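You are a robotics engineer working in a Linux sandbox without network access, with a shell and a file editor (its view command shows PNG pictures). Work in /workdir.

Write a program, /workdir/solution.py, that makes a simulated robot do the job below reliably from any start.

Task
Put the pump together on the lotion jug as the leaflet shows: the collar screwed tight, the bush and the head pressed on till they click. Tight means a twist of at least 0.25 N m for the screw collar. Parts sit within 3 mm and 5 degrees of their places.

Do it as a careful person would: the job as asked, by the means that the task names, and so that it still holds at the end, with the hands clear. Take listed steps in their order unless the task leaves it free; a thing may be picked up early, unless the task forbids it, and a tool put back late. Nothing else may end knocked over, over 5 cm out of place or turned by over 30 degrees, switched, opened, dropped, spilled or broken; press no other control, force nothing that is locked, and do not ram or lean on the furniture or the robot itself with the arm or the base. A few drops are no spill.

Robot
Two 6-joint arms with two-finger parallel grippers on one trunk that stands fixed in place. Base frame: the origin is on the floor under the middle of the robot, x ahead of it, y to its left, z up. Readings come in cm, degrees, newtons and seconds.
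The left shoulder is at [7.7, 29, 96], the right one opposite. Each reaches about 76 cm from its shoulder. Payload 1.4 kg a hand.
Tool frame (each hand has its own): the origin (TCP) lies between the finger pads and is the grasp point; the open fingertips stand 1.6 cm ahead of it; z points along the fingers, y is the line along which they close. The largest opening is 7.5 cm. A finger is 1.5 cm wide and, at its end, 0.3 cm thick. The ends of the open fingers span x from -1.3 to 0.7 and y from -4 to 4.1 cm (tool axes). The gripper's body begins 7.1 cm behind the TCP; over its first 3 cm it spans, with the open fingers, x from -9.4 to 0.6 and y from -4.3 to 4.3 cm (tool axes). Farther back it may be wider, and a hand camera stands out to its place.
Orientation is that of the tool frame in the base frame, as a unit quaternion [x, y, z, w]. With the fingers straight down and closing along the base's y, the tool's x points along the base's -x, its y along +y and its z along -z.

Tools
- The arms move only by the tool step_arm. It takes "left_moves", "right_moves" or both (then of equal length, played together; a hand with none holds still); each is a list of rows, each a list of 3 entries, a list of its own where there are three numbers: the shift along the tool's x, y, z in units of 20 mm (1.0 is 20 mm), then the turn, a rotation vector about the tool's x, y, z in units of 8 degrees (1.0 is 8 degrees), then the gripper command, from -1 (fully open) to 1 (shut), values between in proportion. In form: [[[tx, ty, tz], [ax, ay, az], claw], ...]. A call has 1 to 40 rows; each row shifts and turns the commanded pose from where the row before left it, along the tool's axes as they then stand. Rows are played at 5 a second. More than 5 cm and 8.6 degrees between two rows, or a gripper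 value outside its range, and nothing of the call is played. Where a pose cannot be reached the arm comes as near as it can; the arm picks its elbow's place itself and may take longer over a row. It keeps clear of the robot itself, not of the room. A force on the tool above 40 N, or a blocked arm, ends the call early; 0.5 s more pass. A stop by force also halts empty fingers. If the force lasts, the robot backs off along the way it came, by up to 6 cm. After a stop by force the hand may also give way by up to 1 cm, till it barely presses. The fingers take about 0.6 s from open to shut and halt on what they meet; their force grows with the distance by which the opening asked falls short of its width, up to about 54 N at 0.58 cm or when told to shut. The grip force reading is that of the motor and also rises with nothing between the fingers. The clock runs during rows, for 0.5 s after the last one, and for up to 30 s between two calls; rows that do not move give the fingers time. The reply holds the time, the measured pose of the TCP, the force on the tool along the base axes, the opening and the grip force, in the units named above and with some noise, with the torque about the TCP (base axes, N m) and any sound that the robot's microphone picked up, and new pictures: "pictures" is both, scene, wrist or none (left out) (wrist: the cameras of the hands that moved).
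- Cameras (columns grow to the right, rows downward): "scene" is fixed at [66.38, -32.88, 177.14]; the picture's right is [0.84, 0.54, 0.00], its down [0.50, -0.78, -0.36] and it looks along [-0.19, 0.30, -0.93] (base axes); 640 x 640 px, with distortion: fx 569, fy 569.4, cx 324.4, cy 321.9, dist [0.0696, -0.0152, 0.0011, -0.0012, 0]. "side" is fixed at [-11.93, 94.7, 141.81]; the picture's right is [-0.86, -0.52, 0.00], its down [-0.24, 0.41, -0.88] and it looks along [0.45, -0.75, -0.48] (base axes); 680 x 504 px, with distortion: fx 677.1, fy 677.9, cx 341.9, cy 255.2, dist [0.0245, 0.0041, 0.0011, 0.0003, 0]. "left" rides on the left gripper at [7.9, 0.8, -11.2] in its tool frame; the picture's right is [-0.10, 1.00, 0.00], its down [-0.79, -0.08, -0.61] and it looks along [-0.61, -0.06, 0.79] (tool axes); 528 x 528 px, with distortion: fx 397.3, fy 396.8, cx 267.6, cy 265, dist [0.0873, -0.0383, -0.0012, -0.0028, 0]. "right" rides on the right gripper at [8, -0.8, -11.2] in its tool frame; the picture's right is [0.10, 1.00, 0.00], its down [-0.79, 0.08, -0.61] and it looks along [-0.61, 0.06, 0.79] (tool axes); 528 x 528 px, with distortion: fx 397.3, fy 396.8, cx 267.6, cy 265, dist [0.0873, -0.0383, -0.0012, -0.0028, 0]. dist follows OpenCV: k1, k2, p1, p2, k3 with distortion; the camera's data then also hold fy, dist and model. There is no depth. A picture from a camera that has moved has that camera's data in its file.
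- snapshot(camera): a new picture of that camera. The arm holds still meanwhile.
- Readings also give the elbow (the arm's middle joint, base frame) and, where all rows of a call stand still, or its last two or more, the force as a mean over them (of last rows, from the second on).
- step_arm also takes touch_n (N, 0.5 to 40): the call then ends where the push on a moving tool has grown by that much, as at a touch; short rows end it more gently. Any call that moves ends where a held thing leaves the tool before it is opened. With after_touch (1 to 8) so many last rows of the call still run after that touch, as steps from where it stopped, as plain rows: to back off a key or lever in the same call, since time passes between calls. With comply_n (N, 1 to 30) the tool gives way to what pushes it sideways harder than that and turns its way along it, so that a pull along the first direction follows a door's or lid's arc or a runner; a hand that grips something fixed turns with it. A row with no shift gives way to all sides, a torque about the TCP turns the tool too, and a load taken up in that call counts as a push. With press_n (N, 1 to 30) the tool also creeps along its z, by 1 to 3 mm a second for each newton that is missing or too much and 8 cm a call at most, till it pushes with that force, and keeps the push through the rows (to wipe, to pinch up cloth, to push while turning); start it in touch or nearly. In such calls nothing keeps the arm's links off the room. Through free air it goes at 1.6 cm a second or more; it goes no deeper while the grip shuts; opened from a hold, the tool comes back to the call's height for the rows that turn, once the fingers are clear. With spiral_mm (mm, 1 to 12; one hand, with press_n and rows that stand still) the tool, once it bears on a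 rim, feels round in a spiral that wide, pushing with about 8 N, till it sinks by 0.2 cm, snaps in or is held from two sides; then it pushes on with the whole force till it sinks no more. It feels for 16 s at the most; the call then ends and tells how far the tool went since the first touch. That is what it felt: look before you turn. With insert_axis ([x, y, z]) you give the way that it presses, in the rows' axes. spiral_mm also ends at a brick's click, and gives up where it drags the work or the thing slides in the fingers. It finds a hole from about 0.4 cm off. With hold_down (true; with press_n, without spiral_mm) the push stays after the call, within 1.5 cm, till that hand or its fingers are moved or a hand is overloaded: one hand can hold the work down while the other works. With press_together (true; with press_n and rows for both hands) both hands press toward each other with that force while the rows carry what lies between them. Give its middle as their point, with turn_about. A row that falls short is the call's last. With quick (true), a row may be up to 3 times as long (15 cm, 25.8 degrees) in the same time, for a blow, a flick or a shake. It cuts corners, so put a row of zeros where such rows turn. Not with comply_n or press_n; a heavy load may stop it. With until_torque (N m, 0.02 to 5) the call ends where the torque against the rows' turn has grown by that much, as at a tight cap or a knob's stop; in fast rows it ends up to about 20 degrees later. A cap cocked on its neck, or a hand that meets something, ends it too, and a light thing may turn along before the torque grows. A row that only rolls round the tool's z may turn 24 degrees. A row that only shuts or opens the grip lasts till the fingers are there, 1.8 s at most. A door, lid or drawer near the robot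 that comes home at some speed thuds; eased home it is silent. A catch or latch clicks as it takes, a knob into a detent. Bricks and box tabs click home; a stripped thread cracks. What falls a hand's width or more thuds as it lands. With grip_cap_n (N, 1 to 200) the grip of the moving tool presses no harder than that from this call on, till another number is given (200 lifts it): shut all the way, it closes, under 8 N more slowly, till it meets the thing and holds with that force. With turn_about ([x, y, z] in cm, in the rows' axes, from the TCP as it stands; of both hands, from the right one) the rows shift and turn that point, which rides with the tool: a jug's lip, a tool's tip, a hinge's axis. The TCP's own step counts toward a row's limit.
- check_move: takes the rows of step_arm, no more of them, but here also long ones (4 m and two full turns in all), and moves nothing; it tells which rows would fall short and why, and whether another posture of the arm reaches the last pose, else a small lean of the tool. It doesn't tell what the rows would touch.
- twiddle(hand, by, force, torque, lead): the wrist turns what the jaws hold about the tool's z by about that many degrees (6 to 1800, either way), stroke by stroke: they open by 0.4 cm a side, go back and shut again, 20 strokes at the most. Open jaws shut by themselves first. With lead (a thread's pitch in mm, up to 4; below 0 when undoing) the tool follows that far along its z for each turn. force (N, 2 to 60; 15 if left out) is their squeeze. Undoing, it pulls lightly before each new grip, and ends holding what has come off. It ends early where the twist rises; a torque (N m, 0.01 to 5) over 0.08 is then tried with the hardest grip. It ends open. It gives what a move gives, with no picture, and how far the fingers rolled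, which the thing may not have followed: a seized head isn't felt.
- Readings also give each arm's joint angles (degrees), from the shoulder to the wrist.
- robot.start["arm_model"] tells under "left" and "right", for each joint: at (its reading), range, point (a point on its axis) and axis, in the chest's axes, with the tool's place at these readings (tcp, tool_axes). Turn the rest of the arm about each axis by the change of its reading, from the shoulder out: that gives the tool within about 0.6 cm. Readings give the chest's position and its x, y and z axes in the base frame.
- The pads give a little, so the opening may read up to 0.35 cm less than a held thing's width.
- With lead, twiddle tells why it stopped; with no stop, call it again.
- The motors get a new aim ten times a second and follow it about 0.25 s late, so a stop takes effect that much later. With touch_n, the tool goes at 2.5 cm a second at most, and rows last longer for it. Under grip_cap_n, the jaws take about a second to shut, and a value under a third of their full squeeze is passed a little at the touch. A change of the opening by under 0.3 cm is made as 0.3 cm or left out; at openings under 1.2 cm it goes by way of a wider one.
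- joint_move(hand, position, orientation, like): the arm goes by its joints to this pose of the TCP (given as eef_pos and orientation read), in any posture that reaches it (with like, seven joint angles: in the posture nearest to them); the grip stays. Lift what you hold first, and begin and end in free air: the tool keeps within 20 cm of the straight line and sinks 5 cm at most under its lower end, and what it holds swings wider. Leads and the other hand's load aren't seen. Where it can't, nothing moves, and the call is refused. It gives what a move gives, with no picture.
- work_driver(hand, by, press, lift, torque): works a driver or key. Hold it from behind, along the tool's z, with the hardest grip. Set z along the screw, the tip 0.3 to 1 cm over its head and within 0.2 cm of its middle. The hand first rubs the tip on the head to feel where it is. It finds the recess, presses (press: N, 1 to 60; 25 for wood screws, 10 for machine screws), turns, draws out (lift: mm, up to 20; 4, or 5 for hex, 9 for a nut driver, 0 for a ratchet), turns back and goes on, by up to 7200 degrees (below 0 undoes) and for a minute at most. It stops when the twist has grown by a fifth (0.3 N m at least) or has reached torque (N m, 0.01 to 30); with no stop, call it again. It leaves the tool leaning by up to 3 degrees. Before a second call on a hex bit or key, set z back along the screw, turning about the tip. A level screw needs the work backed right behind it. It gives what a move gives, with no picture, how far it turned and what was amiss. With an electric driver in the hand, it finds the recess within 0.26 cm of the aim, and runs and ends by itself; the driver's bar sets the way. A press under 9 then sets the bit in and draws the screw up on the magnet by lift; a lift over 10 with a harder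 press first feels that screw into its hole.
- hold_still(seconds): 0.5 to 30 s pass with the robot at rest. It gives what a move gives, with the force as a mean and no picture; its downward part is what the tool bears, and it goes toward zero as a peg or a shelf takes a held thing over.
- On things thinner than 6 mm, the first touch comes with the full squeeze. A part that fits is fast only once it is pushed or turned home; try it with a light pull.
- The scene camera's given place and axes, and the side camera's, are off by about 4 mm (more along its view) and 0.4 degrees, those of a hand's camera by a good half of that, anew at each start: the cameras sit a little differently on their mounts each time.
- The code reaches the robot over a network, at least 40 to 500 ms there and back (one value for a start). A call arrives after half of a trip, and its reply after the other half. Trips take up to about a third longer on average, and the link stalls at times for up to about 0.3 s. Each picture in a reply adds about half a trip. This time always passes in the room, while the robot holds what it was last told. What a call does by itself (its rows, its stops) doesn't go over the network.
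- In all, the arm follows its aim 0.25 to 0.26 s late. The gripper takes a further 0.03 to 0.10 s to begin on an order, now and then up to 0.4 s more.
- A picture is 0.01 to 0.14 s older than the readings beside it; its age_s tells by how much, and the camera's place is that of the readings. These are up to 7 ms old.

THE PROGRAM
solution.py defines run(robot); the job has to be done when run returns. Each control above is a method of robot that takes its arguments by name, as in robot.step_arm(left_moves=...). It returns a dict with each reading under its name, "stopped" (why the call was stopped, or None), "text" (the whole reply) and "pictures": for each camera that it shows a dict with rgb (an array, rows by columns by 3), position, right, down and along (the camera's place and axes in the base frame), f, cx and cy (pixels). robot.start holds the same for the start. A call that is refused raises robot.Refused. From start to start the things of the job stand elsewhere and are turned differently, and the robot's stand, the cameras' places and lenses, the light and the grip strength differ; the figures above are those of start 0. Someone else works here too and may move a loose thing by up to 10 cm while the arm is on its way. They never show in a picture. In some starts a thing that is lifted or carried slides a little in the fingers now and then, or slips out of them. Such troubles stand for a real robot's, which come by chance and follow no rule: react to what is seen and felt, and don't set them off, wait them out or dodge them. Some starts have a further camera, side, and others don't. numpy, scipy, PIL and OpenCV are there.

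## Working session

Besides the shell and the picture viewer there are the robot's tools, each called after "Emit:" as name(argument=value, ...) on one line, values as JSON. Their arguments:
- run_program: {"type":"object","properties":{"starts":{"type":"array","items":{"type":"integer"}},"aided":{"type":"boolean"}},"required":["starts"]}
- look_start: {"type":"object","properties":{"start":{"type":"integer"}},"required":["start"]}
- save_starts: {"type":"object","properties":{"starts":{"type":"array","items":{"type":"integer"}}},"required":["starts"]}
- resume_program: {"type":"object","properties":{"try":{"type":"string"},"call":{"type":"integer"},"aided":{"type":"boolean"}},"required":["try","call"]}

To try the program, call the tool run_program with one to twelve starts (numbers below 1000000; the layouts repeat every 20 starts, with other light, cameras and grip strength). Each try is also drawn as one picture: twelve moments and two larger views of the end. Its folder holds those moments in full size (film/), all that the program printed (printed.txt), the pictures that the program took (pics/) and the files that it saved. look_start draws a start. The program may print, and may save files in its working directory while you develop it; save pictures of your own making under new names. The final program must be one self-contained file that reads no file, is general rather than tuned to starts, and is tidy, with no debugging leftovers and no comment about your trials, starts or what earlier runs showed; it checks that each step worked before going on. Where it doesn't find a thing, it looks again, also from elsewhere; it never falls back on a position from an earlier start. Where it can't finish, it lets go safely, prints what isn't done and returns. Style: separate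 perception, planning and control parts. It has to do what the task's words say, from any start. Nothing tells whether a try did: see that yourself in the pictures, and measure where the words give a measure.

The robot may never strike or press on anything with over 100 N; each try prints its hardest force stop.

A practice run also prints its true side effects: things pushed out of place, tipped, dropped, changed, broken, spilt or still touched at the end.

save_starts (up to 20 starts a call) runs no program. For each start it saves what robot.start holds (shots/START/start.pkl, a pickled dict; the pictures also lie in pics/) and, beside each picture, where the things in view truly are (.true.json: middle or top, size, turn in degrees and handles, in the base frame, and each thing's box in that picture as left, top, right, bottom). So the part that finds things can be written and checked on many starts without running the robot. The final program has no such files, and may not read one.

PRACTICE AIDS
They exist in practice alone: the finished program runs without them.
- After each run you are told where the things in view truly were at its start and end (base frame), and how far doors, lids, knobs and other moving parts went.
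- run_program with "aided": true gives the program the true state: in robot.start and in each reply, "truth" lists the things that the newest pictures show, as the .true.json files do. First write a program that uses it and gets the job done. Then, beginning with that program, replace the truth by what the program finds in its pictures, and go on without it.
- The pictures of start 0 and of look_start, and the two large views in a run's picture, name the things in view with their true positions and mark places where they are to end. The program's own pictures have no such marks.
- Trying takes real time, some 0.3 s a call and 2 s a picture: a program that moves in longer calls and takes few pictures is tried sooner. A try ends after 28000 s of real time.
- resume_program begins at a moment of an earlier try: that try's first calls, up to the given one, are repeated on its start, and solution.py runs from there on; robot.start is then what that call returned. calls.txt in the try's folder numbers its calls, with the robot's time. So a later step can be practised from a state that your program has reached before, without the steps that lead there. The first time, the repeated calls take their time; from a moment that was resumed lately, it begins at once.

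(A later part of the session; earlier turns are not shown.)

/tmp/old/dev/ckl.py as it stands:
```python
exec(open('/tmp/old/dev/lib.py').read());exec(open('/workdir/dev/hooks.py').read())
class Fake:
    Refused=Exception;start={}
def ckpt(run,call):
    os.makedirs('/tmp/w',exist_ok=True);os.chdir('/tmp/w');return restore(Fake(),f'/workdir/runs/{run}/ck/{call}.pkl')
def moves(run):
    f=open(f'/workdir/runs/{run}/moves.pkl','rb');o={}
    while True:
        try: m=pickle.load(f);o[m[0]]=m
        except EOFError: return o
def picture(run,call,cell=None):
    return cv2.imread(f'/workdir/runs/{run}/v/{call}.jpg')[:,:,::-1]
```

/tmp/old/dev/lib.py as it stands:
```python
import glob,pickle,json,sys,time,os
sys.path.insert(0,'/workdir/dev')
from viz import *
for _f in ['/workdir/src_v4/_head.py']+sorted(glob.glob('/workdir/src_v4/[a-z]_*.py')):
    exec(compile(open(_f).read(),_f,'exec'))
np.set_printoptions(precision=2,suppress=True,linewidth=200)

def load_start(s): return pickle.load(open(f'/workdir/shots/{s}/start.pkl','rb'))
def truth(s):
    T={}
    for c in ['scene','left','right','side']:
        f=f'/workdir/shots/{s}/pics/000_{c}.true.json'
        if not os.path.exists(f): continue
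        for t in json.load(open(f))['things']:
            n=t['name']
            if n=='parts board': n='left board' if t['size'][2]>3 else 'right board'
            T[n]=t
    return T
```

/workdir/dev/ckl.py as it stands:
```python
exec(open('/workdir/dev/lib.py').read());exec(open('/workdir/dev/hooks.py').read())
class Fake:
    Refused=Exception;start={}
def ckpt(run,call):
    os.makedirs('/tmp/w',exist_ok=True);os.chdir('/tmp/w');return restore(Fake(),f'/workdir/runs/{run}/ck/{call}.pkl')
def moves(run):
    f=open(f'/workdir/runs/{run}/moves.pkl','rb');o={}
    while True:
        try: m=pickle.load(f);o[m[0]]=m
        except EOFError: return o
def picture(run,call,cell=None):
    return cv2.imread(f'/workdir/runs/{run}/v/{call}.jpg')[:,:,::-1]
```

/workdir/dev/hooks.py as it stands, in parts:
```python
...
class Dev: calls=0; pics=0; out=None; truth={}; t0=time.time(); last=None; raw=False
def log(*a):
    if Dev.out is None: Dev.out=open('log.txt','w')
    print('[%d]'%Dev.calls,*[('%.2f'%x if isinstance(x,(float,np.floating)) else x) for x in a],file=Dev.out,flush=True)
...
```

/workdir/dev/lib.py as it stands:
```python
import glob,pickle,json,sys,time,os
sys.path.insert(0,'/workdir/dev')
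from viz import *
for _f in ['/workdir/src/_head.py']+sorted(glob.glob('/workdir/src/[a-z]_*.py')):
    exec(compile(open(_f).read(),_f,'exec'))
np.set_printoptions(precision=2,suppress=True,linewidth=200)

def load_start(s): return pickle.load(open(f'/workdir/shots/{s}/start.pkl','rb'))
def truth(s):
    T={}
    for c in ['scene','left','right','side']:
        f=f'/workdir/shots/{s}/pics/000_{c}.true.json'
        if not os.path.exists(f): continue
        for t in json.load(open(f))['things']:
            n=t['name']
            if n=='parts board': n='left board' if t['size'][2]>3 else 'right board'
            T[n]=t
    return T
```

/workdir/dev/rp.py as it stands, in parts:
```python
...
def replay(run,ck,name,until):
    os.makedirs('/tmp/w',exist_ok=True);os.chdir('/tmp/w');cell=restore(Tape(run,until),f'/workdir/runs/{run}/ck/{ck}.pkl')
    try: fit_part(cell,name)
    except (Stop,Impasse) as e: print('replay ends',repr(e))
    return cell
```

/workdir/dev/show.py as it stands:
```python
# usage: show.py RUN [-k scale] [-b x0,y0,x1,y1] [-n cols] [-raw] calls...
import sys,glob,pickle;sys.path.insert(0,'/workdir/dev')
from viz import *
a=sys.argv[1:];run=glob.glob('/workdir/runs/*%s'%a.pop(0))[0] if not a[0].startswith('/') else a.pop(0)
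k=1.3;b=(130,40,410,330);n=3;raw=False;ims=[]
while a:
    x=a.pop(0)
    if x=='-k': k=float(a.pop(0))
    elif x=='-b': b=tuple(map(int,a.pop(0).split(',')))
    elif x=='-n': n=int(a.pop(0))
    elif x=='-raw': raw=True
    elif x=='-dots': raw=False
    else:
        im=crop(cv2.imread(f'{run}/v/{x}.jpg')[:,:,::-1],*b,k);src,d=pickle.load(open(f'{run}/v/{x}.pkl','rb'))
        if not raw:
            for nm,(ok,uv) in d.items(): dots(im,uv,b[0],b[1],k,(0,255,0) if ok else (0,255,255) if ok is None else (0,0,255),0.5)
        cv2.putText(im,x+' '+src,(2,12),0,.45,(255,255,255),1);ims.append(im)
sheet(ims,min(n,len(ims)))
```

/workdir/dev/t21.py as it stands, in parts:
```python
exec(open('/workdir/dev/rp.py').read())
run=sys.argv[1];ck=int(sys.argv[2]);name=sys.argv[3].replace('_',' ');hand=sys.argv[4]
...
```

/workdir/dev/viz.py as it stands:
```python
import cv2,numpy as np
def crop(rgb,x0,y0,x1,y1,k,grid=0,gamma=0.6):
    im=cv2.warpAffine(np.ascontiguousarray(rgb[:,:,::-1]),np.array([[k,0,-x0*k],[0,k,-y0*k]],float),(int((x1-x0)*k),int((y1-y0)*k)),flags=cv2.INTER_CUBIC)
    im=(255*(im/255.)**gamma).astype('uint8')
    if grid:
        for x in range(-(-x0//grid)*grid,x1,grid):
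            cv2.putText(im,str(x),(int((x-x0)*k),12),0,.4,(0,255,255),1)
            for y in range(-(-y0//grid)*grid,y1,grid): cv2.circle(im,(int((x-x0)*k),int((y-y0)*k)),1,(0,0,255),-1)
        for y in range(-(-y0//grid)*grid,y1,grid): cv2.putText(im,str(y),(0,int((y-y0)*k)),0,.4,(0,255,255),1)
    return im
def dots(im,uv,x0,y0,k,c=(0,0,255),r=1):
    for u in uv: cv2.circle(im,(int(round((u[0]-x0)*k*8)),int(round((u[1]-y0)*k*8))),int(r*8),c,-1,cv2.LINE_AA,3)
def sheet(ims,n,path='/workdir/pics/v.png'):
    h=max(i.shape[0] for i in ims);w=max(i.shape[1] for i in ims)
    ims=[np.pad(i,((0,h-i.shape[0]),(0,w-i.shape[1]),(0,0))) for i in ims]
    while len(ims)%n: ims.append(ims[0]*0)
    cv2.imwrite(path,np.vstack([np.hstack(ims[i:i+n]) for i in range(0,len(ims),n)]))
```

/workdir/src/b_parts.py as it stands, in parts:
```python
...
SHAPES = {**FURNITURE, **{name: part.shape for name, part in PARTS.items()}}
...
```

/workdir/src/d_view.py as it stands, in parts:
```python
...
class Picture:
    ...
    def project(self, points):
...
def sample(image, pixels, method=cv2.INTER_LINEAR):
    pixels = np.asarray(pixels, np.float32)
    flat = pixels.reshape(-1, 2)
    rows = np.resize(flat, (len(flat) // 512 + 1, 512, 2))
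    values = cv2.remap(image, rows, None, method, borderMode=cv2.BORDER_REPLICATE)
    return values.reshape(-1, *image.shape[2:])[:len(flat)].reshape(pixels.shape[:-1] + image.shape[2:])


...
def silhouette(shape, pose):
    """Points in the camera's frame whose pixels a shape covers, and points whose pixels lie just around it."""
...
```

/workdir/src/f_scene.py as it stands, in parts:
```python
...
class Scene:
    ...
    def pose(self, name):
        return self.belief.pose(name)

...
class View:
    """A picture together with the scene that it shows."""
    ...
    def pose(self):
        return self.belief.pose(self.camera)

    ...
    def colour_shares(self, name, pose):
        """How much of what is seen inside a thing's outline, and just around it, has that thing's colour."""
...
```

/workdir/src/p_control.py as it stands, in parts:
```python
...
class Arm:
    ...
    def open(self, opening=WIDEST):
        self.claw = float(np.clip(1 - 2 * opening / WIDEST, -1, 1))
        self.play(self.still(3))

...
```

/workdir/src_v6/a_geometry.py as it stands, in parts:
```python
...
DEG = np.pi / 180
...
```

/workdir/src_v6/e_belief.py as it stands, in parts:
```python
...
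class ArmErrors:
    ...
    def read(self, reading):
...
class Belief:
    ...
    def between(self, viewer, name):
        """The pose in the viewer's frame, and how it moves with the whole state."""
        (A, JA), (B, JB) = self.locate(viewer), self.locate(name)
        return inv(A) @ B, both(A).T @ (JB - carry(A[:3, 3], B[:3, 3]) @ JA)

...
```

Emit:
run_program(starts=[300,301,305,306,307,308,311,313,316,318,321,322])

```text
start 300: the program ran to its end; ended at 1069 s after 506 calls; force stops 0; side effects: none; picture: runs/042_start300/film.png
truly, at the start (base frame, cm): neck gasket middle [40.5, 14.1, 75.7], turned -87.0 degrees; pump barrel middle [53.3, 12.4, 76.5], turned 94.0 degrees; steel ball middle [49.6, 34.1, 75.5], turned -85.0 degrees; pump spring middle [34.6, 32.7, 77.0], turned -92.0 degrees; pump piston middle [44.9, 29.1, 78.3], turned 63.0 degrees; blue ball middle [36.7, -37.3, 75.4], turned -35.0 degrees; lock clip middle [62.8, -36.5, 75.0], turned 19.0 degrees; guide bush middle [47.0, -24.0, 75.7], turned 98.0 degrees; screw collar middle [53.6, -18.5, 75.9], turned 55.0 degrees; pump head middle [43.3, -40.0, 76.2], turned -123.0 degrees; parts board middle [45.4, -29.6, 75.0], turned -83.0 degrees; parts board middle [47.0, 21.5, 76.1], turned -87.0 degrees
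truly, at the end (base frame, cm): neck gasket middle [47.5, -3.0, 86.7], turned -140.0 degrees; pump barrel middle [47.5, -3.0, 82.1], turned 38.0 degrees; steel ball middle [47.5, -3.0, 81.2], turned -148.0 degrees; pump spring middle [47.5, -3.1, 83.4], turned -90.0 degrees; pump piston middle [47.5, -3.0, 89.1], turned 19.0 degrees; blue ball middle [47.6, -3.0, 91.8], turned 15.0 degrees; lock clip middle [48.3, -3.0, 90.2], turned -93.0 degrees; guide bush middle [47.5, -3.0, 88.3], turned 109.0 degrees; screw collar middle [47.5, -3.0, 86.3], turned -120.0 degrees; pump head middle [45.7, -2.9, 92.6], turned -93.0 degrees; parts board middle [45.4, -29.6, 75.0], turned -83.0 degrees; parts board middle [47.0, 21.6, 76.1], turned -87.0 degrees

start 301: the program ran to its end; ended at 1058 s after 485 calls; force stops 0; side effects: none; picture: runs/042_start301/film.png
truly, at the start (base frame, cm): neck gasket middle [45.5, 12.4, 75.7], turned -81.0 degrees; pump barrel middle [38.0, 27.2, 76.5], turned 72.0 degrees; steel ball middle [51.3, 31.7, 75.5], turned -58.0 degrees; pump spring middle [58.5, 29.9, 77.0], turned 47.0 degrees; pump piston middle [51.4, 8.1, 78.3], turned 15.0 degrees; blue ball middle [56.3, -46.8, 75.4], turned -99.0 degrees; lock clip middle [55.4, -37.9, 75.8], turned 166.0 degrees; guide bush middle [56.7, -30.4, 75.7], turned 63.0 degrees; screw collar middle [62.0, -24.9, 75.8], turned -103.0 degrees; pump head middle [45.5, -39.9, 76.2], turned 84.0 degrees; parts board middle [57.1, -37.4, 75.0], turned -104.0 degrees; parts board middle [51.3, 20.4, 76.1], turned -81.0 degrees
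truly, at the end (base frame, cm): neck gasket middle [52.5, -8.0, 86.7], turned -48.0 degrees; pump barrel middle [52.5, -8.0, 82.1], turned 40.0 degrees; steel ball middle [52.5, -8.0, 81.2], turned 86.0 degrees; pump spring middle [52.5, -8.1, 83.4], turned -5.0 degrees; pump piston middle [52.5, -8.0, 89.1], turned -5.0 degrees; blue ball middle [52.6, -8.0, 91.8], turned -54.0 degrees; lock clip middle [53.3, -8.1, 90.2], turned -93.0 degrees; guide bush middle [52.5, -8.0, 88.3], turned 87.0 degrees; screw collar middle [52.5, -8.0, 86.3], turned 55.0 degrees; pump head middle [50.7, -7.9, 92.6], turned -92.0 degrees; parts board middle [57.1, -37.4, 75.0], turned -104.0 degrees; parts board middle [51.3, 20.4, 76.1], turned -81.0 degrees

start 305: the program ran to its end; ended at 1292 s after 542 calls; force stops 0; side effects: none; picture: runs/042_start305/film.png
truly, at the start (base frame, cm): neck gasket middle [34.0, 29.8, 75.7], turned -96.0 degrees; pump barrel middle [57.2, 43.8, 75.8], turned 76.0 degrees; steel ball middle [37.2, 40.6, 75.5], turned 71.0 degrees; pump spring middle [50.5, 19.8, 75.2], turned 173.0 degrees; pump piston middle [39.6, 33.7, 78.3], turned -108.0 degrees; blue ball middle [37.9, -17.3, 75.4], turned -177.0 degrees; lock clip middle [45.3, -21.7, 75.8], turned 95.0 degrees; guide bush middle [28.6, -20.5, 75.5], turned 81.0 degrees; screw collar middle [55.5, -34.3, 75.7], turned 176.0 degrees; pump head middle [55.5, -22.6, 75.4], turned -87.0 degrees; parts board middle [41.7, 36.1, 76.1], turned -96.0 degrees; lotion jug middle [42.5, 7.0, 80.9], turned -90.0 degrees; jug holder middle [42.5, 7.0, 75.5], turned -90.0 degrees; parts board middle [43.0, -22.2, 75.0], turned -92.0 degrees
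truly, at the end (base frame, cm): neck gasket middle [42.5, 7.0, 86.7], turned 155.0 degrees; pump barrel middle [42.5, 7.0, 82.1], turned 19.0 degrees; steel ball middle [42.5, 7.0, 81.2], turned 1.0 degrees; pump spring middle [42.4, 7.1, 83.4], turned 5.0 degrees; pump piston middle [42.5, 7.1, 89.1], turned -149.0 degrees; blue ball middle [42.5, 7.1, 91.8], turned -159.0 degrees; lock clip middle [43.2, 7.0, 90.2], turned -93.0 degrees; guide bush middle [42.5, 7.0, 88.3], turned -15.0 degrees; screw collar middle [42.5, 7.0, 86.3], turned 63.0 degrees; pump head middle [40.7, 7.2, 92.6], turned -93.0 degrees; parts board middle [41.7, 36.1, 76.1], turned -96.0 degrees; parts board middle [43.0, -22.3, 75.0], turned -92.0 degrees
steel ball: the steel ball is not where it was
spring: the spring does not lie as it seemed to

start 306: the program ran to its end; ended at 1333 s after 547 calls; force stops 0; side effects: none; picture: runs/042_start306/film.png
truly, at the start (base frame, cm): neck gasket middle [36.0, 24.0, 75.7], turned -97.0 degrees; pump barrel middle [44.1, 28.6, 76.5], turned 105.0 degrees; steel ball middle [54.5, 27.8, 75.5], turned 71.0 degrees; pump spring middle [36.0, 29.4, 77.0], turned -79.0 degrees; pump piston middle [52.3, 18.9, 78.3], turned -106.0 degrees; blue ball middle [37.2, -40.6, 75.4], turned -159.0 degrees; lock clip middle [46.2, -31.6, 75.8], turned 147.0 degrees; guide bush middle [40.6, -20.0, 75.3], turned 119.0 degrees; screw collar middle [50.0, -19.8, 75.8], turned -69.0 degrees; pump head middle [54.7, -28.1, 76.2], turned -88.0 degrees; parts board middle [48.3, -33.3, 75.0], turned -86.0 degrees; parts board middle [43.8, 30.1, 76.1], turned -97.0 degrees
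truly, at the end (base frame, cm): neck gasket middle [42.5, -2.9, 86.7], turned -45.0 degrees; pump barrel middle [42.5, -3.0, 82.1], turned 26.0 degrees; pump spring middle [42.5, -3.0, 83.4], turned -128.0 degrees; pump piston middle [42.6, -3.0, 89.1], turned -143.0 degrees; blue ball middle [42.6, -3.0, 91.8], turned -105.0 degrees; lock clip middle [43.3, -3.0, 90.2], turned -91.0 degrees; guide bush middle [42.5, -3.0, 88.3], turned 83.0 degrees; screw collar middle [42.5, -3.0, 86.3], turned 60.0 degrees; pump head middle [40.7, -2.9, 92.6], turned -93.0 degrees; parts board middle [43.8, 30.1, 76.1], turned -97.0 degrees; parts board middle [48.3, -33.3, 75.0], turned -86.0 degrees
bush: the bush does not lie as it seemed to

start 307: the program ran to its end; ended at 1090 s after 514 calls; force stops 0; side effects: none; picture: runs/042_start307/film.png
truly, at the start (base frame, cm): neck gasket middle [38.1, 21.9, 75.7], turned -94.0 degrees; pump barrel middle [57.8, 16.9, 76.4], turned -80.0 degrees; steel ball middle [42.3, 18.5, 75.5], turned 163.0 degrees; pump spring middle [54.3, 25.8, 77.0], turned -1.0 degrees; pump piston middle [41.1, 34.5, 78.3], turned 139.0 degrees; blue ball middle [58.4, -30.0, 74.6], turned -58.0 degrees; lock clip middle [33.7, -40.1, 75.8], turned -40.0 degrees; guide bush middle [37.2, -19.7, 75.7], turned -23.0 degrees; screw collar middle [46.7, -18.4, 75.8], turned 28.0 degrees; pump head middle [53.9, -40.7, 76.2], turned -171.0 degrees; lotion jug middle [42.5, -3.0, 80.9], turned -90.0 degrees; jug holder middle [42.5, -3.0, 75.5], turned -90.0 degrees; parts board middle [42.5, -32.0, 75.0], turned -90.0 degrees; parts board middle [45.5, 28.4, 76.1], turned -94.0 degrees
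truly, at the end (base frame, cm): neck gasket middle [42.6, -3.0, 86.7], turned -41.0 degrees; pump barrel middle [42.5, -3.0, 82.1], turned -9.0 degrees; pump spring middle [42.5, -3.0, 83.4], turned -11.0 degrees; pump piston middle [42.5, -3.0, 89.1], turned 80.0 degrees; blue ball middle [42.5, -3.0, 91.8], turned -22.0 degrees; lock clip middle [43.3, -3.0, 90.2], turned -93.0 degrees; guide bush middle [42.5, -3.0, 88.3], turned -20.0 degrees; screw collar middle [42.5, -3.0, 86.3], turned 160.0 degrees; pump head middle [40.7, -2.9, 92.6], turned -93.0 degrees; parts board middle [42.4, -32.0, 75.0], turned -90.0 degrees; parts board middle [45.5, 28.4, 76.1], turned -94.0 degrees
spring: the spring does not lie as it seemed to
spring: the spring cannot be made out
clip: the clip does not lie as it seemed to
clip: stopped in row 5 (right hand): the held thing left the tool; the commanded pose is now the measured one

start 308: the program ran to its end; ended at 1063 s after 530 calls; force stops 0; side effects: none; picture: runs/042_start308/film.png
truly, at the start (base frame, cm): neck gasket middle [44.9, 20.8, 75.7], turned -86.0 degrees; pump barrel middle [76.9, 30.4, 75.7], turned 159.0 degrees; steel ball middle [62.5, 22.9, 75.5], turned -8.0 degrees; pump spring middle [49.6, 28.0, 77.0], turned -166.0 degrees; pump piston middle [40.5, 35.2, 78.3], turned 40.0 degrees; blue ball middle [41.4, -39.3, 75.4], turned -84.0 degrees; lock clip middle [50.3, -30.3, 75.8], turned -150.0 degrees; guide bush middle [40.0, -34.5, 75.7], turned -76.0 degrees; screw collar middle [40.6, -26.2, 75.8], turned -41.0 degrees; pump head middle [68.5, -35.4, 75.3], turned 114.0 degrees; parts board middle [52.2, -35.6, 75.0], turned -104.0 degrees; parts board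 middle [51.4, 28.2, 76.1], turned -86.0 degrees
truly, at the end (base frame, cm): neck gasket middle [52.5, -2.9, 86.7], turned -38.0 degrees; pump barrel middle [52.6, -2.9, 82.1], turned 89.0 degrees; steel ball middle [52.6, -2.9, 81.2], turned -42.0 degrees; pump spring middle [52.6, -3.0, 83.4], turned 166.0 degrees; pump piston middle [52.6, -3.0, 89.1], turned 42.0 degrees; blue ball middle [52.6, -3.0, 91.8], turned -37.0 degrees; lock clip middle [53.3, -3.0, 90.2], turned -93.0 degrees; guide bush middle [52.6, -2.9, 88.3], turned -90.0 degrees; screw collar middle [52.5, -3.0, 86.3], turned -150.0 degrees; pump head middle [50.7, -2.9, 92.6], turned -93.0 degrees; parts board middle [52.4, -35.6, 75.0], turned -105.0 degrees; parts board middle [51.4, 28.2, 76.1], turned -86.0 degrees
barrel: the barrel met something on its way down

start 311: the program ran to its end; ended at 1514 s after 687 calls; force stops 0; side effects: pump outlet on the floor; picture: runs/042_start311/film.png
truly, at the start (base frame, cm): neck gasket middle [47.3, 19.1, 75.7], turned -85.0 degrees; pump barrel middle [64.9, 14.8, 76.4], turned -143.0 degrees; steel ball middle [53.7, 12.7, 74.7], turned 162.0 degrees; pump spring middle [37.5, 32.3, 75.2], turned -74.0 degrees; pump piston middle [43.8, 32.2, 78.3], turned 109.0 degrees; blue ball middle [62.8, -39.5, 75.4], turned 171.0 degrees; lock clip middle [66.5, -34.5, 75.3], turned -7.0 degrees; guide bush middle [41.8, -17.9, 75.3], turned -86.0 degrees; screw collar middle [38.5, -39.6, 75.7], turned -5.0 degrees; pump head middle [53.1, -37.2, 76.2], turned 19.0 degrees; lotion jug middle [52.5, -3.0, 80.9], turned -90.0 degrees; jug holder middle [52.5, -3.0, 75.5], turned -90.0 degrees; parts board middle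 [53.7, 26.6, 76.1], turned -85.0 degrees; parts board middle [52.5, -32.0, 75.0], turned -90.0 degrees
truly, at the end (base frame, cm): pump barrel middle [52.5, -3.0, 82.1], turned 24.0 degrees; pump piston middle [52.5, -3.0, 89.1], turned 106.0 degrees; lock clip middle [66.5, -34.5, 75.3], turned -7.0 degrees; guide bush middle [52.5, -3.0, 88.3], turned -141.0 degrees; screw collar middle [52.5, -3.0, 86.3], turned 158.0 degrees; pump head middle [53.1, -37.2, 76.2], turned 19.0 degrees; parts board middle [52.5, -32.0, 75.0], turned -90.0 degrees; parts board middle [53.7, 26.6, 76.1], turned -85.0 degrees
collar: the collar is not where it was
blue ball: the blue ball is not where it was
blue ball: stopped in row 20 (right hand): the held thing left the tool; the commanded pose is now the measured one

start 313: the program ran to its end; ended at 991 s after 452 calls; force stops 0; side effects: none; picture: runs/042_start313/film.png
truly, at the start (base frame, cm): neck gasket middle [38.0, 32.0, 75.7], turned -108.0 degrees; pump barrel middle [51.3, 23.6, 76.5], turned 125.0 degrees; steel ball middle [46.9, 40.8, 75.5], turned -27.0 degrees; pump spring middle [53.1, 42.3, 77.0], turned -161.0 degrees; pump piston middle [44.4, 28.2, 78.3], turned -38.0 degrees; blue ball middle [53.7, -22.7, 75.4], turned 148.0 degrees; lock clip middle [35.7, -25.9, 75.8], turned -159.0 degrees; guide bush middle [45.3, -12.9, 75.7], turned -34.0 degrees; screw collar middle [54.6, -10.0, 75.8], turned 113.0 degrees; pump head middle [44.4, -20.7, 76.2], turned 59.0 degrees; lotion jug middle [42.5, 7.0, 80.9], turned -90.0 degrees; jug holder middle [42.5, 7.0, 75.5], turned -90.0 degrees; parts board middle [46.8, 36.5, 76.1], turned -108.0 degrees; parts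 board middle [47.4, -21.8, 75.0], turned -105.0 degrees
truly, at the end (base frame, cm): neck gasket middle [42.5, 7.0, 86.7], turned 143.0 degrees; pump barrel middle [42.5, 7.0, 82.1], turned 30.0 degrees; pump spring middle [42.5, 7.0, 83.4], turned 143.0 degrees; pump piston middle [42.6, 6.9, 89.1], turned -73.0 degrees; blue ball middle [42.6, 6.9, 91.8], turned -173.0 degrees; lock clip middle [43.3, 6.9, 90.2], turned -93.0 degrees; guide bush middle [42.5, 7.0, 88.3], turned -18.0 degrees; screw collar middle [42.5, 7.0, 86.3], turned -82.0 degrees; pump head middle [40.7, 7.0, 92.6], turned -93.0 degrees; parts board middle [46.8, 36.5, 76.1], turned -108.0 degrees; parts board middle [47.4, -21.8, 75.0], turned -105.0 degrees

start 316: the program ran to its end; ended at 1153 s after 495 calls; force stops 0; side effects: none; picture: runs/042_start316/film.png
truly, at the start (base frame, cm): neck gasket middle [35.3, 17.3, 75.7], turned -94.0 degrees; pump barrel middle [53.9, 15.9, 76.4], turned 122.0 degrees; steel ball middle [48.4, 33.9, 75.5], turned 108.0 degrees; pump spring middle [35.8, 31.6, 77.0], turned -80.0 degrees; pump piston middle [61.3, 34.0, 75.1], turned 85.0 degrees; blue ball middle [32.4, -38.4, 75.4], turned -112.0 degrees; lock clip middle [35.9, -27.5, 75.8], turned -15.0 degrees; guide bush middle [45.2, -20.7, 75.7], turned 122.0 degrees; screw collar middle [29.4, -31.3, 75.9], turned -173.0 degrees; pump head middle [58.3, -33.7, 75.4], turned -177.0 degrees; lotion jug middle [42.5, -3.0, 80.9], turned -90.0 degrees; jug holder middle [42.5, -3.0, 75.5], turned -90.0 degrees; parts board middle [42.8, 23.8, 76.1], turned -94.0 degrees; parts board middle [42.5, -32.0, 75.0], turned -90.0 degrees
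truly, at the end (base frame, cm): neck gasket middle [42.5, -2.9, 86.7], turned -27.0 degrees; pump barrel middle [42.5, -3.0, 82.1], turned 96.0 degrees; steel ball middle [42.5, -3.0, 81.2], turned 70.0 degrees; pump spring middle [42.5, -3.0, 83.4], turned -120.0 degrees; pump piston middle [42.5, -3.0, 89.1], turned 80.0 degrees; lock clip middle [43.2, -3.0, 90.2], turned -93.0 degrees; guide bush middle [42.5, -3.0, 88.3], turned 148.0 degrees; screw collar middle [42.5, -3.0, 86.3], turned -91.0 degrees; pump head middle [40.7, -2.9, 92.6], turned -93.0 degrees; parts board middle [42.5, -32.0, 75.0], turned -90.0 degrees; parts board middle [42.8, 23.8, 76.1], turned -94.0 degrees

start 318: the program ran to its end; ended at 1015 s after 479 calls; force stops 0; side effects: none; picture: runs/042_start318/film.png
truly, at the start (base frame, cm): neck gasket middle [45.4, 5.2, 75.7], turned -93.0 degrees; pump barrel middle [50.9, 29.3, 75.8], turned -53.0 degrees; steel ball middle [62.4, 20.6, 75.5], turned 137.0 degrees; pump spring middle [54.1, 12.7, 77.0], turned 165.0 degrees; pump piston middle [42.4, 19.1, 78.3], turned -91.0 degrees; blue ball middle [52.1, -39.2, 75.4], turned -5.0 degrees; lock clip middle [64.4, -49.0, 75.6], turned 111.0 degrees; guide bush middle [41.9, -31.3, 75.7], turned 89.0 degrees; screw collar middle [49.6, -30.8, 75.9], turned 12.0 degrees; pump head middle [46.6, -42.3, 76.2], turned 153.0 degrees; parts board middle [50.3, -40.8, 75.0], turned -85.0 degrees
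truly, at the end (base frame, cm): neck gasket middle [52.5, -12.9, 86.7], turned -161.0 degrees; pump barrel middle [52.5, -12.9, 82.1], turned 154.0 degrees; steel ball middle [52.5, -12.9, 81.2], turned -62.0 degrees; pump spring middle [52.5, -13.0, 83.4], turned 141.0 degrees; pump piston middle [52.5, -13.0, 89.1], turned -125.0 degrees; blue ball middle [52.5, -13.0, 91.8], turned 33.0 degrees; lock clip middle [53.2, -12.9, 90.2], turned -88.0 degrees; guide bush middle [52.5, -12.9, 88.3], turned 117.0 degrees; screw collar middle [52.5, -13.0, 86.3], turned -158.0 degrees; pump head middle [50.7, -12.9, 92.6], turned -92.0 degrees; parts board middle [50.3, -40.8, 75.0], turned -85.0 degrees
clip: the clip does not lie as it seemed to
clip: the clip does not lie as it seemed to

start 321: the program ran to its end; ended at 1231 s after 615 calls; force stops 0; side effects: none; picture: runs/042_start321/film.png
truly, at the start (base frame, cm): neck gasket middle [45.5, 12.4, 75.7], turned -81.0 degrees; pump barrel middle [38.0, 27.2, 76.5], turned 72.0 degrees; steel ball middle [51.3, 31.7, 75.5], turned -58.0 degrees; pump spring middle [58.5, 29.9, 77.0], turned 47.0 degrees; pump piston middle [51.4, 8.1, 78.3], turned 15.0 degrees; blue ball middle [56.3, -46.8, 75.4], turned -99.0 degrees; lock clip middle [55.4, -37.9, 75.8], turned 166.0 degrees; guide bush middle [56.7, -30.4, 75.7], turned 63.0 degrees; screw collar middle [62.0, -24.9, 75.8], turned -103.0 degrees; pump head middle [45.5, -39.9, 76.2], turned 84.0 degrees; parts board middle [57.1, -37.4, 75.0], turned -104.0 degrees; parts board middle [51.3, 20.4, 76.1], turned -81.0 degrees
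truly, at the end (base frame, cm): neck gasket middle [52.5, -8.0, 86.7], turned -39.0 degrees; pump barrel middle [52.5, -8.0, 82.1], turned 13.0 degrees; steel ball middle [52.5, -8.0, 81.2], turned 62.0 degrees; pump spring middle [52.5, -8.0, 83.4], turned 11.0 degrees; pump piston middle [52.6, -8.0, 89.1], turned 1.0 degrees; blue ball middle [52.6, -8.0, 91.8], turned -48.0 degrees; lock clip middle [53.3, -8.0, 90.2], turned -91.0 degrees; guide bush middle [52.5, -8.0, 88.3], turned 83.0 degrees; screw collar middle [52.5, -8.0, 86.3], turned 54.0 degrees; pump head middle [50.7, -7.9, 92.6], turned -92.0 degrees; parts board middle [57.1, -37.4, 75.0], turned -104.0 degrees; parts board middle [51.3, 20.4, 76.1], turned -81.0 degrees
barrel: the barrel met something on its way down
barrel: the barrel met something on its way down
barrel: the barrel met something on its way down

start 322: the program ran to its end; ended at 1156 s after 483 calls; force stops 0; side effects: none; picture: runs/042_start322/film.png
truly, at the start (base frame, cm): neck gasket middle [28.4, 20.2, 75.7], turned -94.0 degrees; pump barrel middle [49.9, 37.2, 76.4], turned 31.0 degrees; steel ball middle [31.0, 30.6, 75.5], turned -147.0 degrees; pump spring middle [48.3, 28.8, 77.0], turned 16.0 degrees; pump piston middle [37.7, 27.1, 78.3], turned -4.0 degrees; blue ball middle [32.9, -26.8, 75.4], turned 0.0 degrees; lock clip middle [35.5, -32.3, 75.8], turned 159.0 degrees; guide bush middle [36.9, -11.2, 75.6], turned 178.0 degrees; screw collar middle [29.3, -18.8, 75.9], turned 73.0 degrees; pump head middle [44.2, -31.2, 76.2], turned 54.0 degrees; lotion jug middle [37.5, 2.0, 80.9], turned -90.0 degrees; jug holder middle [37.5, 2.0, 75.5], turned -90.0 degrees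; parts board middle [35.9, 26.6, 76.1], turned -94.0 degrees; parts board middle [37.4, -26.0, 75.0], turned -97.0 degrees
truly, at the end (base frame, cm): neck gasket middle [37.6, 2.0, 86.7], turned -44.0 degrees; pump barrel middle [37.5, 1.9, 82.1], turned -4.0 degrees; steel ball middle [37.5, 1.9, 81.2], turned -162.0 degrees; pump spring middle [37.6, 2.0, 83.4], turned 14.0 degrees; pump piston middle [37.5, 1.9, 89.1], turned -50.0 degrees; blue ball middle [37.6, 1.9, 91.8], turned 18.0 degrees; lock clip middle [38.3, 1.9, 90.2], turned -94.0 degrees; guide bush middle [37.5, 1.9, 88.3], turned -171.0 degrees; screw collar middle [37.5, 2.0, 86.3], turned -48.0 degrees; pump head middle [35.7, 2.0, 92.6], turned -93.0 degrees; parts board middle [35.9, 26.6, 76.1], turned -94.0 degrees; parts board middle [37.4, -26.0, 75.0], turned -97.0 degrees
spring: the spring does not lie as it seemed to
```

```bash
cd /workdir; awk '/CHECKPOINT collar/{p=1} p' runs/042_start311/log.txt | grep -v "CHECKP" | cut -c1-230 | head -40; awk '/CHECKPOINT collar/{p=1} /CHECKPOINT blue/{p=0} p' runs/042_start316/log.txt | grep -v "CHECKP\|look" | cut -c1-200
```

```text
[457] blue ball OnJug r 2.1 -10/40>30/40 h1.4 w1.2
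[461]   look right right board 0.90/2/182, blue ball 0.80/1/48, clip 0.68/3/210, head 0.71/1/100
[463]   look right right board 0.84/1/172, blue ball 0.70/0/54, clip 0.77/5/217, head 0.51/0/119, head 0.56/4/121
[465]   look right right board 0.82/2/157, blue ball! 0.83/1/52, blue ball! 0.84/0/52, clip 0.66/1/189, head? 0.39/1/136, head? 0.39/1/136
[465] SETBACK blue ball the blue ball is not where it was
[470]   look right right board 0.90/3/217, leaflet? 0.02/0/14, leaflet? 0.44/1/9, clip 0.78/2/191, head 0.82/5/131
[470]   found blue ball [ 62.87 -40.04  75.4 ] tilt 0 support 0.93
[470] blue ball OnJug r 2.7 20/40>30/40 h1.4 w1.2
[473]   look right right board 0.92/3/274, leaflet 0.69/1/89, blue ball 0.82/1/46, clip 0.55/0/174, clip 0.65/1/192, head 0.70/4/172
[475]   look right right board 0.88/2/256, leaflet 0.64/0/74, blue ball 0.68/0/53, clip 0.59/1/151, clip 0.60/1/170, head? 0.46/2/82, head? 0.51/1/82
[477]   look right right board 0.86/2/240, leaflet 0.64/0/66, blue ball 0.64/1/60, clip 0.51/1/122, clip 0.59/1/139, head? 0.38/1/64, head? 0.46/1/65
[477] grasp error [-0.08 -0.04  0.04  0.02 -0.   -0.17]
[478] opening 1.01 1.20
[480]   look right right board 0.86/3/214, leaflet 0.50/1/96, leaflet 0.51/0/97, blue ball 0.97/2/59, clip 0.67/7/242, head? 0.33/0/14, head? 0.55/0/14
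[480] blue ball OnJug r 0.2 ->30/40 h1.4 w1.1
[481] STOPPED stopped in row 20 (right hand): the held thing left the tool; the commanded pose is now the measured one
[481] SOUND thud
[481] SETBACK blue ball stopped in row 20 (right hand): the held thing left the tool; the commanded pose is now the measured one
[482] SOUND thud, thud
[488]   look left right board 0.90/1/320, leaflet 0.99/2/82, jug 0.38/0/180, jug 0.68/4/173, gasket? 0.79/0/15, barrel? 0.94/1/51, piston 0.75/1/144, bush 0.78/2/305, collar 0.66/0/320
[488]   shows blue ball 1.00 0.00
[492]   look right holder? 0.97/0/10, left board 0.78/1/320, leaflet 0.99/1/174, jug 0.71/3/236, barrel? 0.96/2/52, piston 0.81/3/116, bush 0.80/1/255, collar 0.80/1/320
[492]   shows blue ball 0.92 0.00
[494]   look right holder 0.80/2/304, left board 0.78/1/320, leaflet 0.97/4/61, jug 0.54/1/219, jug 0.55/0/221, barrel? 0.90/0/11, piston? 0.44/0/9, bush 0.63/1/89, collar? 0.68/0/66
[499]   look left holder 0.59/2/174, left board 0.75/2/320, leaflet 0.98/0/65, jug? 0.46/0/50
[501]   look left holder 0.91/0/100, left board 0.71/4/320, leaflet 0.99/0/75
[504]   look right right board 0.93/2/320, leaflet 0.84/1/51, clip 0.70/0/117, head 0.86/1/256
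[507]   look left left board 0.92/1/320, leaflet 0.86/0/148
[509]   look left holder 0.55/2/307, left board 0.53/9/320, left board 0.73/13/320, right board? 0.77/1/51, leaflet 1.00/6/29, jug 0.60/0/163, jug 0.58/0/163, collar? 0.81/0/18
[511]   look left holder 0.87/0/105, left board 0.67/17/320, leaflet 1.00/2/56
[513]   look left left board 0.83/8/320, leaflet? 1.00/1/9
[515]   look left 
[517]   look left holder 0.56/0/166, left board 0.87/6/164, leaflet 0.97/1/95, jug 0.50/0/171, jug 0.49/0/172, barrel? 0.63/1/21, bush? 0.87/1/17, collar 0.73/2/86
[519]   look left left board 0.88/3/320, leaflet 1.00/1/105
[521]   look left left board 0.88/3/320, leaflet? 0.93/0/31
[523]   look left 
[525]   look left left board? 1.00/0/8, leaflet 0.97/1/110
[527]   look left left board 0.99/0/79, leaflet 1.00/1/90
[529]   look left leaflet 0.67/2/88
[531]   look left 
[399] blue ball OnJug r 1.2 -20/0>40/20 h1.4 w1.2
[409] grasp error [ 0.01 -0.06  0.09 -0.09 -0.05 -0.09]
[410] opening 1.07 1.20
[412] blue ball OnJug r 0.3 ->40/20 h1.6 w1.2
[420] miss [0.1  0.01 0.  ] turn 0.00 height -0.18
[424]   shows blue ball 1.00 0.13
[424] rests blue ball height 0.00 miss [-0.  0.  0.] turn 0.00
```

```bash
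cd /workdir; grep -h "shows blue" runs/03[0149]_*/log.txt runs/042*/log.txt | awk '{print $5"/"$6}' | sort -t/ -k2 -n | tr '\n' ' '; echo; grep "^\[48[012]\]\|^\[47[89]\]" runs/042_start311/replies.txt | sed 's/left_[a-z_ ]*: [^|]*| //g' | cut -c1-620; for r in runs/03[149]_* runs/042*; do awk '/CHECKPOINT collar/{p=1} /CHECKPOINT blue/{p=0} p' $r/log.txt | grep -h "opening" | awk '{printf $3" "}'; done; echo;  for r in runs/03[149]_* runs/042*; do awk '/CHECKPOINT barrel/{p=1} /CHECKPOINT steel/{p=0} p' $r/log.txt | grep -h "opening" | awk '{printf $3" "}'; done; python dev/show.py 042_start311 -n 3 -k 2 -b 170,200,370,380 465 477 480
```

```text
0.92/0.00 1.00/0.00 1.00/0.00 1.00/0.00 1.00/0.01 1.00/0.02 1.00/0.02 1.00/0.02 1.00/0.03 1.00/0.05 1.00/0.06 1.00/0.06 1.00/0.07 1.00/0.08 1.00/0.09 1.00/0.09 1.00/0.10 1.00/0.11 1.00/0.12 1.00/0.13 1.00/0.13 1.00/0.15 1.00/0.15 1.00/0.17 1.00/0.17 1.00/0.19 1.00/0.24 1.00/0.25 1.00/0.25 1.00/0.26 1.00/0.26 1.00/0.26 1.00/0.27 1.00/0.27 1.00/0.27 1.00/0.29 1.00/0.29 1.00/0.29 1.00/0.29 1.00/0.29 1.00/0.30 1.00/0.30 1.00/0.31 1.00/0.31 1.00/0.31 1.00/0.32 1.00/0.33 1.00/0.34 1.00/0.34 1.00/0.36 1.00/0.36 1.00/0.36 1.00/0.37 1.00/0.40 1.00/0.40 1.00/0.44 1.00/0.47 1.00/0.47 1.00/0.48 1.00/0.50 1.00/0.54 1.00/0.54 1.00/0.55 1.00/0.55 1.00/0.60 1.00/0.64 1.00/0.69 1.00/0.72 1.00/0.76 1.00/0.80 1.00/0.88 1.00/0.89 
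[478] step_arm {'right_moves': 6, 'pictures': 'none', 'grip_cap_n': 12.0} time: 1093.3 | right_eef_pos: [63.13, -39.59, 75.98] | right_orientation: [-0.158, 0.934, 0.076, 0.313] | right_force: [-1.7, 0.6, 2.3] | right_mean force: [-1.22, 0.0, 1.5] | right_ft_torque: [-0.08, -0.05, 0.04] | right_grip_width: 1.01 | right_grasp_force: 12.0 | right_joint angles: [-13.7, 63.1, 0.0, 63.5, 21.9, 68.6, -26.8] | right_elbow: [30.8, -36.1, 107.92] | right joints allow a turn about the tool's z of: [150.0, -90.0] | chest position: [-0.02, 0.01, 96.0] | chest axes: [[1.0, 0.0, 0.0001], [0.0, 1.0, 0.0], [-0.0001, 0.0, 1.0]]
[479] step_arm {'right_moves': 7, 'pictures': 'none'} time: 1095.5 | right_eef_pos: [63.19, -39.55, 78.45] | right_orientation: [-0.159, 0.933, 0.074, 0.315] | right_force: [4.3, -1.4, -0.9] | right_mean force: [3.89, -1.12, -1.43] | right_ft_torque: [-0.02, -0.06, 0.03] | right_grip_width: 1.01 | right_grasp_force: 11.7 | right_joint angles: [-13.7, 60.3, 0.0, 63.2, 24.6, 68.6, -26.8] | right_elbow: [30.2, -35.9, 109.09] | right joints allow a turn about the tool's z of: [150.0, -90.0] | chest position: [-0.01, 0.01, 96.0] | chest axes: [[1.0, 0.0, 0.0], [0.0, 1.0, 0.0], [0.0, 0.0, 1.0]]
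[481] step_arm {'right_moves': 20, 'pictures': 'none'} time: 1100.7 | right_eef_pos: [52.77, -3.52, 95.01] | right_orientation: [-0.244, 0.92, 0.091, 0.292] | right_force: [0.9, -0.3, -2.5] | right_mean force: [-0.04, 0.35, -1.58] | right_ft_torque: [0.03, -0.02, 0.05] | right_grip_width: 0.0 | right_grasp_force: 0.0 | right_joint angles: [28.9, 37.6, 0.0, 65.7, 41.1, 88.1, -0.2] | right_elbow: [21.91, -21.2, 116.9] | right joints allow a turn about the tool's z of: [120.0, -120.0] | chest position: [-0.01, 0.01, 96.0] | chest axes: [[1.0, 0.0, 0.0], [0.0, 1.0, 0.0], [0.0, 0.0, 1.0]] | heard: thud | stopped in ro
[482] step_arm {'left_moves': 3, 'pictures': 'none'} time: 1102.0 | right_eef_pos: [52.72, -3.53, 94.93] | right_orientation: [-0.244, 0.921, 0.091, 0.291] | right_force: [0.1, -0.4, 0.7] | right_mean force: [0.4, 0.44, -0.09] | right_ft_torque: [0.03, 0.03, -0.02] | right_grip_width: 0.0 | right_grasp_force: 0.0 | right_joint angles: [29.0, 37.7, 0.0, 65.7, 41.2, 88.1, -0.1] | right_elbow: [21.91, -21.2, 116.9] | left joints allow a turn about the tool's z of: [100.0, -150.0] | chest position: [-0.01, 0.01, 96.0] | chest axes: [[1.0, 0.0, 0.0], [0.0, 1.0, 0.0], [0.0, 0.0, 1.0]] | heard: thud, thud
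1.05 1.08 1.05 1.07 1.08 1.08 1.06 1.09 1.08 1.05 1.07 1.07 1.06 1.08 1.06 1.06 1.08 1.06 1.08 1.06 1.05 1.07 1.05 1.08 1.08 1.09 1.08 1.07 1.08 1.05 1.06 1.05 1.05 1.04 1.06 1.05 1.08 1.01 1.07 1.07 1.07 1.04 1.04 
1.29 1.29 1.29 1.30 1.28 1.29 1.26 1.28 1.28 1.28 1.28 1.28 1.29 1.28 1.28 1.29 1.27 1.29 1.29 1.29 1.25 1.29 1.27 1.29 1.27 1.28 1.30 1.30 1.28 1.30 1.29 1.28 1.30 1.25 1.28 1.27 1.29 1.30 1.29 1.27 1.28 1.30 1.30 1.26 1.26 1.30 
```

View /workdir/pics/v.png

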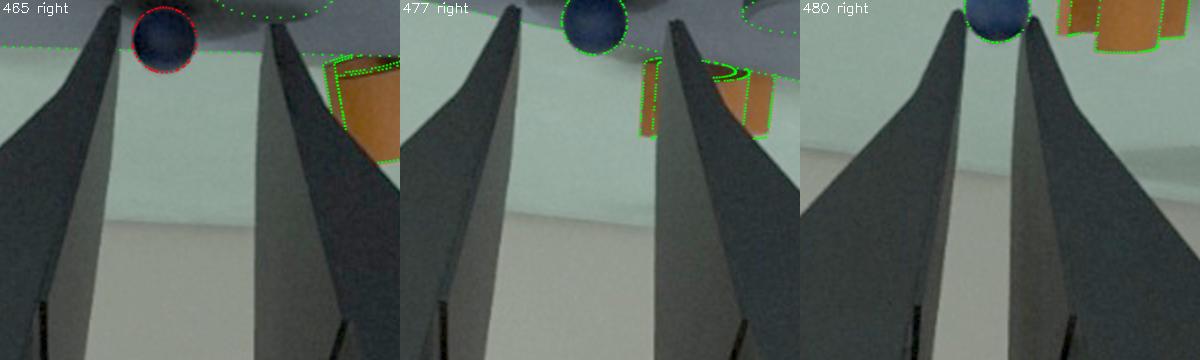

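```bash
cd /workdir; cat > dev/balls.py <<'EOF'
exec(open('/workdir/dev/ckl.py').read())
import re
for name in ('steel ball','blue ball'):
    rows=[]
    for p in sorted(sum([glob.glob('/workdir/runs/%s_*'%a) for a in sys.argv[1:]],[])):
        run=os.path.basename(p);L=open(p+'/log.txt').read()
        for ck in re.findall(r'CHECKPOINT before put_on %s (\d+)'%name,L)[:1]:
            s=ckpt(run,int(ck)).scene;h=s.belief.parents[name];b=s.belief.poses[name][:3,3]
            rows.append((b[2]+b[0],'%s x%.2f z%.2f l%.0f o%.2f'%(run[-3:],b[0],b[2],np.arccos(-s.pose(h)[2,2])/DEG,s.openings[h])))
    print(name);print(' | '.join(r for _,r in sorted(rows)))
EOF
OMP_NUM_THREADS=1 python dev/balls.py 031 034 039 042; cat > /tmp/a.py <<'EOF'
exec(open('/workdir/dev/rp.py').read())
views=[]
_m=View.measure
def m(self,name):
    r=_m(self,name)
    if name=='blue ball':
        g=self.belief.between(self.camera,name)[0];pts=silhouette(SHAPES[name],g)[0];px=self.picture.project(pts)
        print(Dev.calls,r,np.percentile(sample(self.tints,px),[20,50,80],axis=0).T.round(2).tolist(),self.colour_shares(name,g))
    return r
View.measure=m
replay('042_start311',457,'blue ball',480)
EOF
OMP_NUM_THREADS=1 python /tmp/a.py
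```

```text
steel ball
294 x-0.32 z1.12 l1 o1.29 | 245 x-0.07 z0.94 l0 o1.30 | 240 x-0.12 z1.04 l1 o1.29 | 305 x-0.20 z1.15 l0 o1.29 | 313 x-0.13 z1.09 l1 o1.30 | 316 x-0.24 z1.24 l1 o1.30 | 256 x0.16 z0.93 l1 o1.28 | 282 x0.07 z1.09 l0 o1.29 | 254 x0.15 z1.00 l1 o1.28 | 268 x-0.03 z1.21 l29 o1.27 | 242 x0.14 z1.04 l0 o1.29 | 300 x0.02 z1.17 l0 o1.28 | 275 x-0.07 z1.26 l19 o1.25 | 297 x0.21 z0.99 l10 o1.30 | 266 x0.07 z1.14 l1 o1.28 | 301 x0.10 z1.14 l1 o1.27 | 260 x0.12 z1.14 l0 o1.28 | 322 x0.11 z1.16 l1 o1.30 | 292 x0.24 z1.03 l1 o1.30 | 253 x0.16 z1.12 l0 o1.26 | 246 x0.26 z1.07 l10 o1.28 | 258 x0.11 z1.25 l39 o1.28 | 251 x-0.09 z1.45 l10 o1.29 | 283 x0.11 z1.25 l19 o1.27 | 321 x-0.01 z1.41 l1 o1.26 | 278 x0.04 z1.36 l40 o1.29 | 244 x0.39 z1.03 l1 o1.29 | 306 x0.27 z1.16 l10 o1.30 | 272 x0.18 z1.27 l1 o1.29 | 267 x0.24 z1.21 l0 o1.29 | 261 x0.14 z1.33 l1 o1.29 | 290 x0.24 z1.24 l0 o1.30 | 265 x0.42 z1.26 l0 o1.28 | 311 x0.34 z1.37 l20 o1.28 | 308 x0.41 z1.30 l30 o1.27 | 259 x0.25 z1.50 l26 o1.28 | 307 x0.45 z1.30 l0 o1.29 | 271 x0.41 z1.35 l20 o1.29 | 289 x0.29 z1.47 l20 o1.30 | 269 x0.50 z1.30 l30 o1.29 | 284 x0.54 z1.29 l1 o1.28 | 279 x0.45 z1.40 l18 o1.27 | 295 x0.49 z1.40 l29 o1.28 | 299 x0.32 z1.63 l50 o1.25 | 291 x0.62 z1.49 l20 o1.28 | 318 x0.72 z1.44 l40 o1.26
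blue ball
240 x0.12 z0.94 l1 o1.05 | 254 x0.14 z1.02 l0 o1.06 | 275 x0.10 z1.10 l1 o1.06 | 308 x0.05 z1.16 l1 o1.08 | 269 x0.13 z1.15 l1 o1.06 | 300 x0.11 z1.19 l1 o1.05 | 295 x0.20 z1.11 l9 o1.08 | 292 x0.23 z1.11 l0 o1.08 | 244 x0.28 z1.06 l0 o1.05 | 290 x0.18 z1.17 l0 o1.08 | 283 x0.20 z1.17 l20 o1.07 | 305 x0.25 z1.17 l0 o1.04 | 294 x0.33 z1.09 l1 o1.07 | 306 x0.17 z1.26 l0 o1.06 | 251 x0.33 z1.10 l40 o1.08 | 256 x0.26 z1.19 l0 o1.09 | 322 x0.18 z1.27 l0 o1.04 | 268 x0.24 z1.22 l0 o1.08 | 267 x0.23 z1.22 l20 o1.06 | 265 x0.21 z1.25 l0 o1.07 | 318 x0.28 z1.18 l10 o1.07 | 278 x0.18 z1.29 l10 o1.08 | 282 x0.16 z1.32 l0 o1.05 | 271 x0.07 z1.43 l40 o1.06 | 260 x0.18 z1.34 l1 o1.08 | 299 x0.30 z1.23 l0 o1.06 | 301 x0.36 z1.17 l20 o1.05 | 284 x0.24 z1.31 l0 o1.05 | 316 x0.29 z1.27 l0 o1.07 | 242 x0.48 z1.08 l0 o1.08 | 261 x0.37 z1.20 l20 o1.05 | 266 x0.15 z1.44 l1 o1.07 | 321 x0.41 z1.20 l20 o1.04 | 289 x0.28 z1.33 l1 o1.08 | 313 x0.53 z1.16 l20 o1.07 | 272 x0.41 z1.30 l0 o1.08 | 307 x0.50 z1.27 l20 o1.05 | 279 x0.35 z1.42 l0 o1.06 | 245 x0.51 z1.31 l0 o1.07 | 291 x0.38 z1.45 l39 o1.09 | 297 x0.50 z1.35 l0 o1.05 | 253 x0.56 z1.35 l20 o1.08 | 311 x0.83 z1.28 l41 o1.01
461 True [[-0.54, -0.45, -0.32], [0.49, 0.59, 0.63], [-1.24, -0.77, -0.33]] [0.976804002063754, 3.2355405735253386e-06]
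463 True [[-0.38, -0.31, -0.21], [0.33, 0.44, 0.5], [-1.86, -1.51, -1.25]] [0.639323197832826, 0.0002453471573901345]
465 False [[-0.26, -0.21, -0.17], [0.28, 0.36, 0.44], [-2.19, -2.0, -1.77]] [0.07728145461387405, 0.0010966850807403957]
blue ball: the blue ball is not where it was
470 True [[-0.55, -0.44, -0.33], [0.5, 0.58, 0.63], [-0.98, -0.59, -0.33]] [1.0, 4.757318342524499e-06]
473 True [[-0.54, -0.45, -0.32], [0.47, 0.58, 0.62], [-1.27, -0.7, -0.36]] [0.978492573478664, 4.977936980719799e-07]
475 True [[-0.44, -0.37, -0.27], [0.42, 0.51, 0.56], [-1.77, -1.25, -0.83]] [0.7301472601743719, 0.00012056105938985065]
477 True [[-0.37, -0.32, -0.24], [0.34, 0.42, 0.49], [-1.99, -1.71, -1.51]] [0.36047116470376517, 0.0003252790719265441]
480 True [[-0.49, -0.38, -0.29], [0.33, 0.45, 0.51], [-1.5, -1.37, -1.19]] [0.8277019300894275, 2.0436653566578768e-08]
replay ends Stop(481)
```

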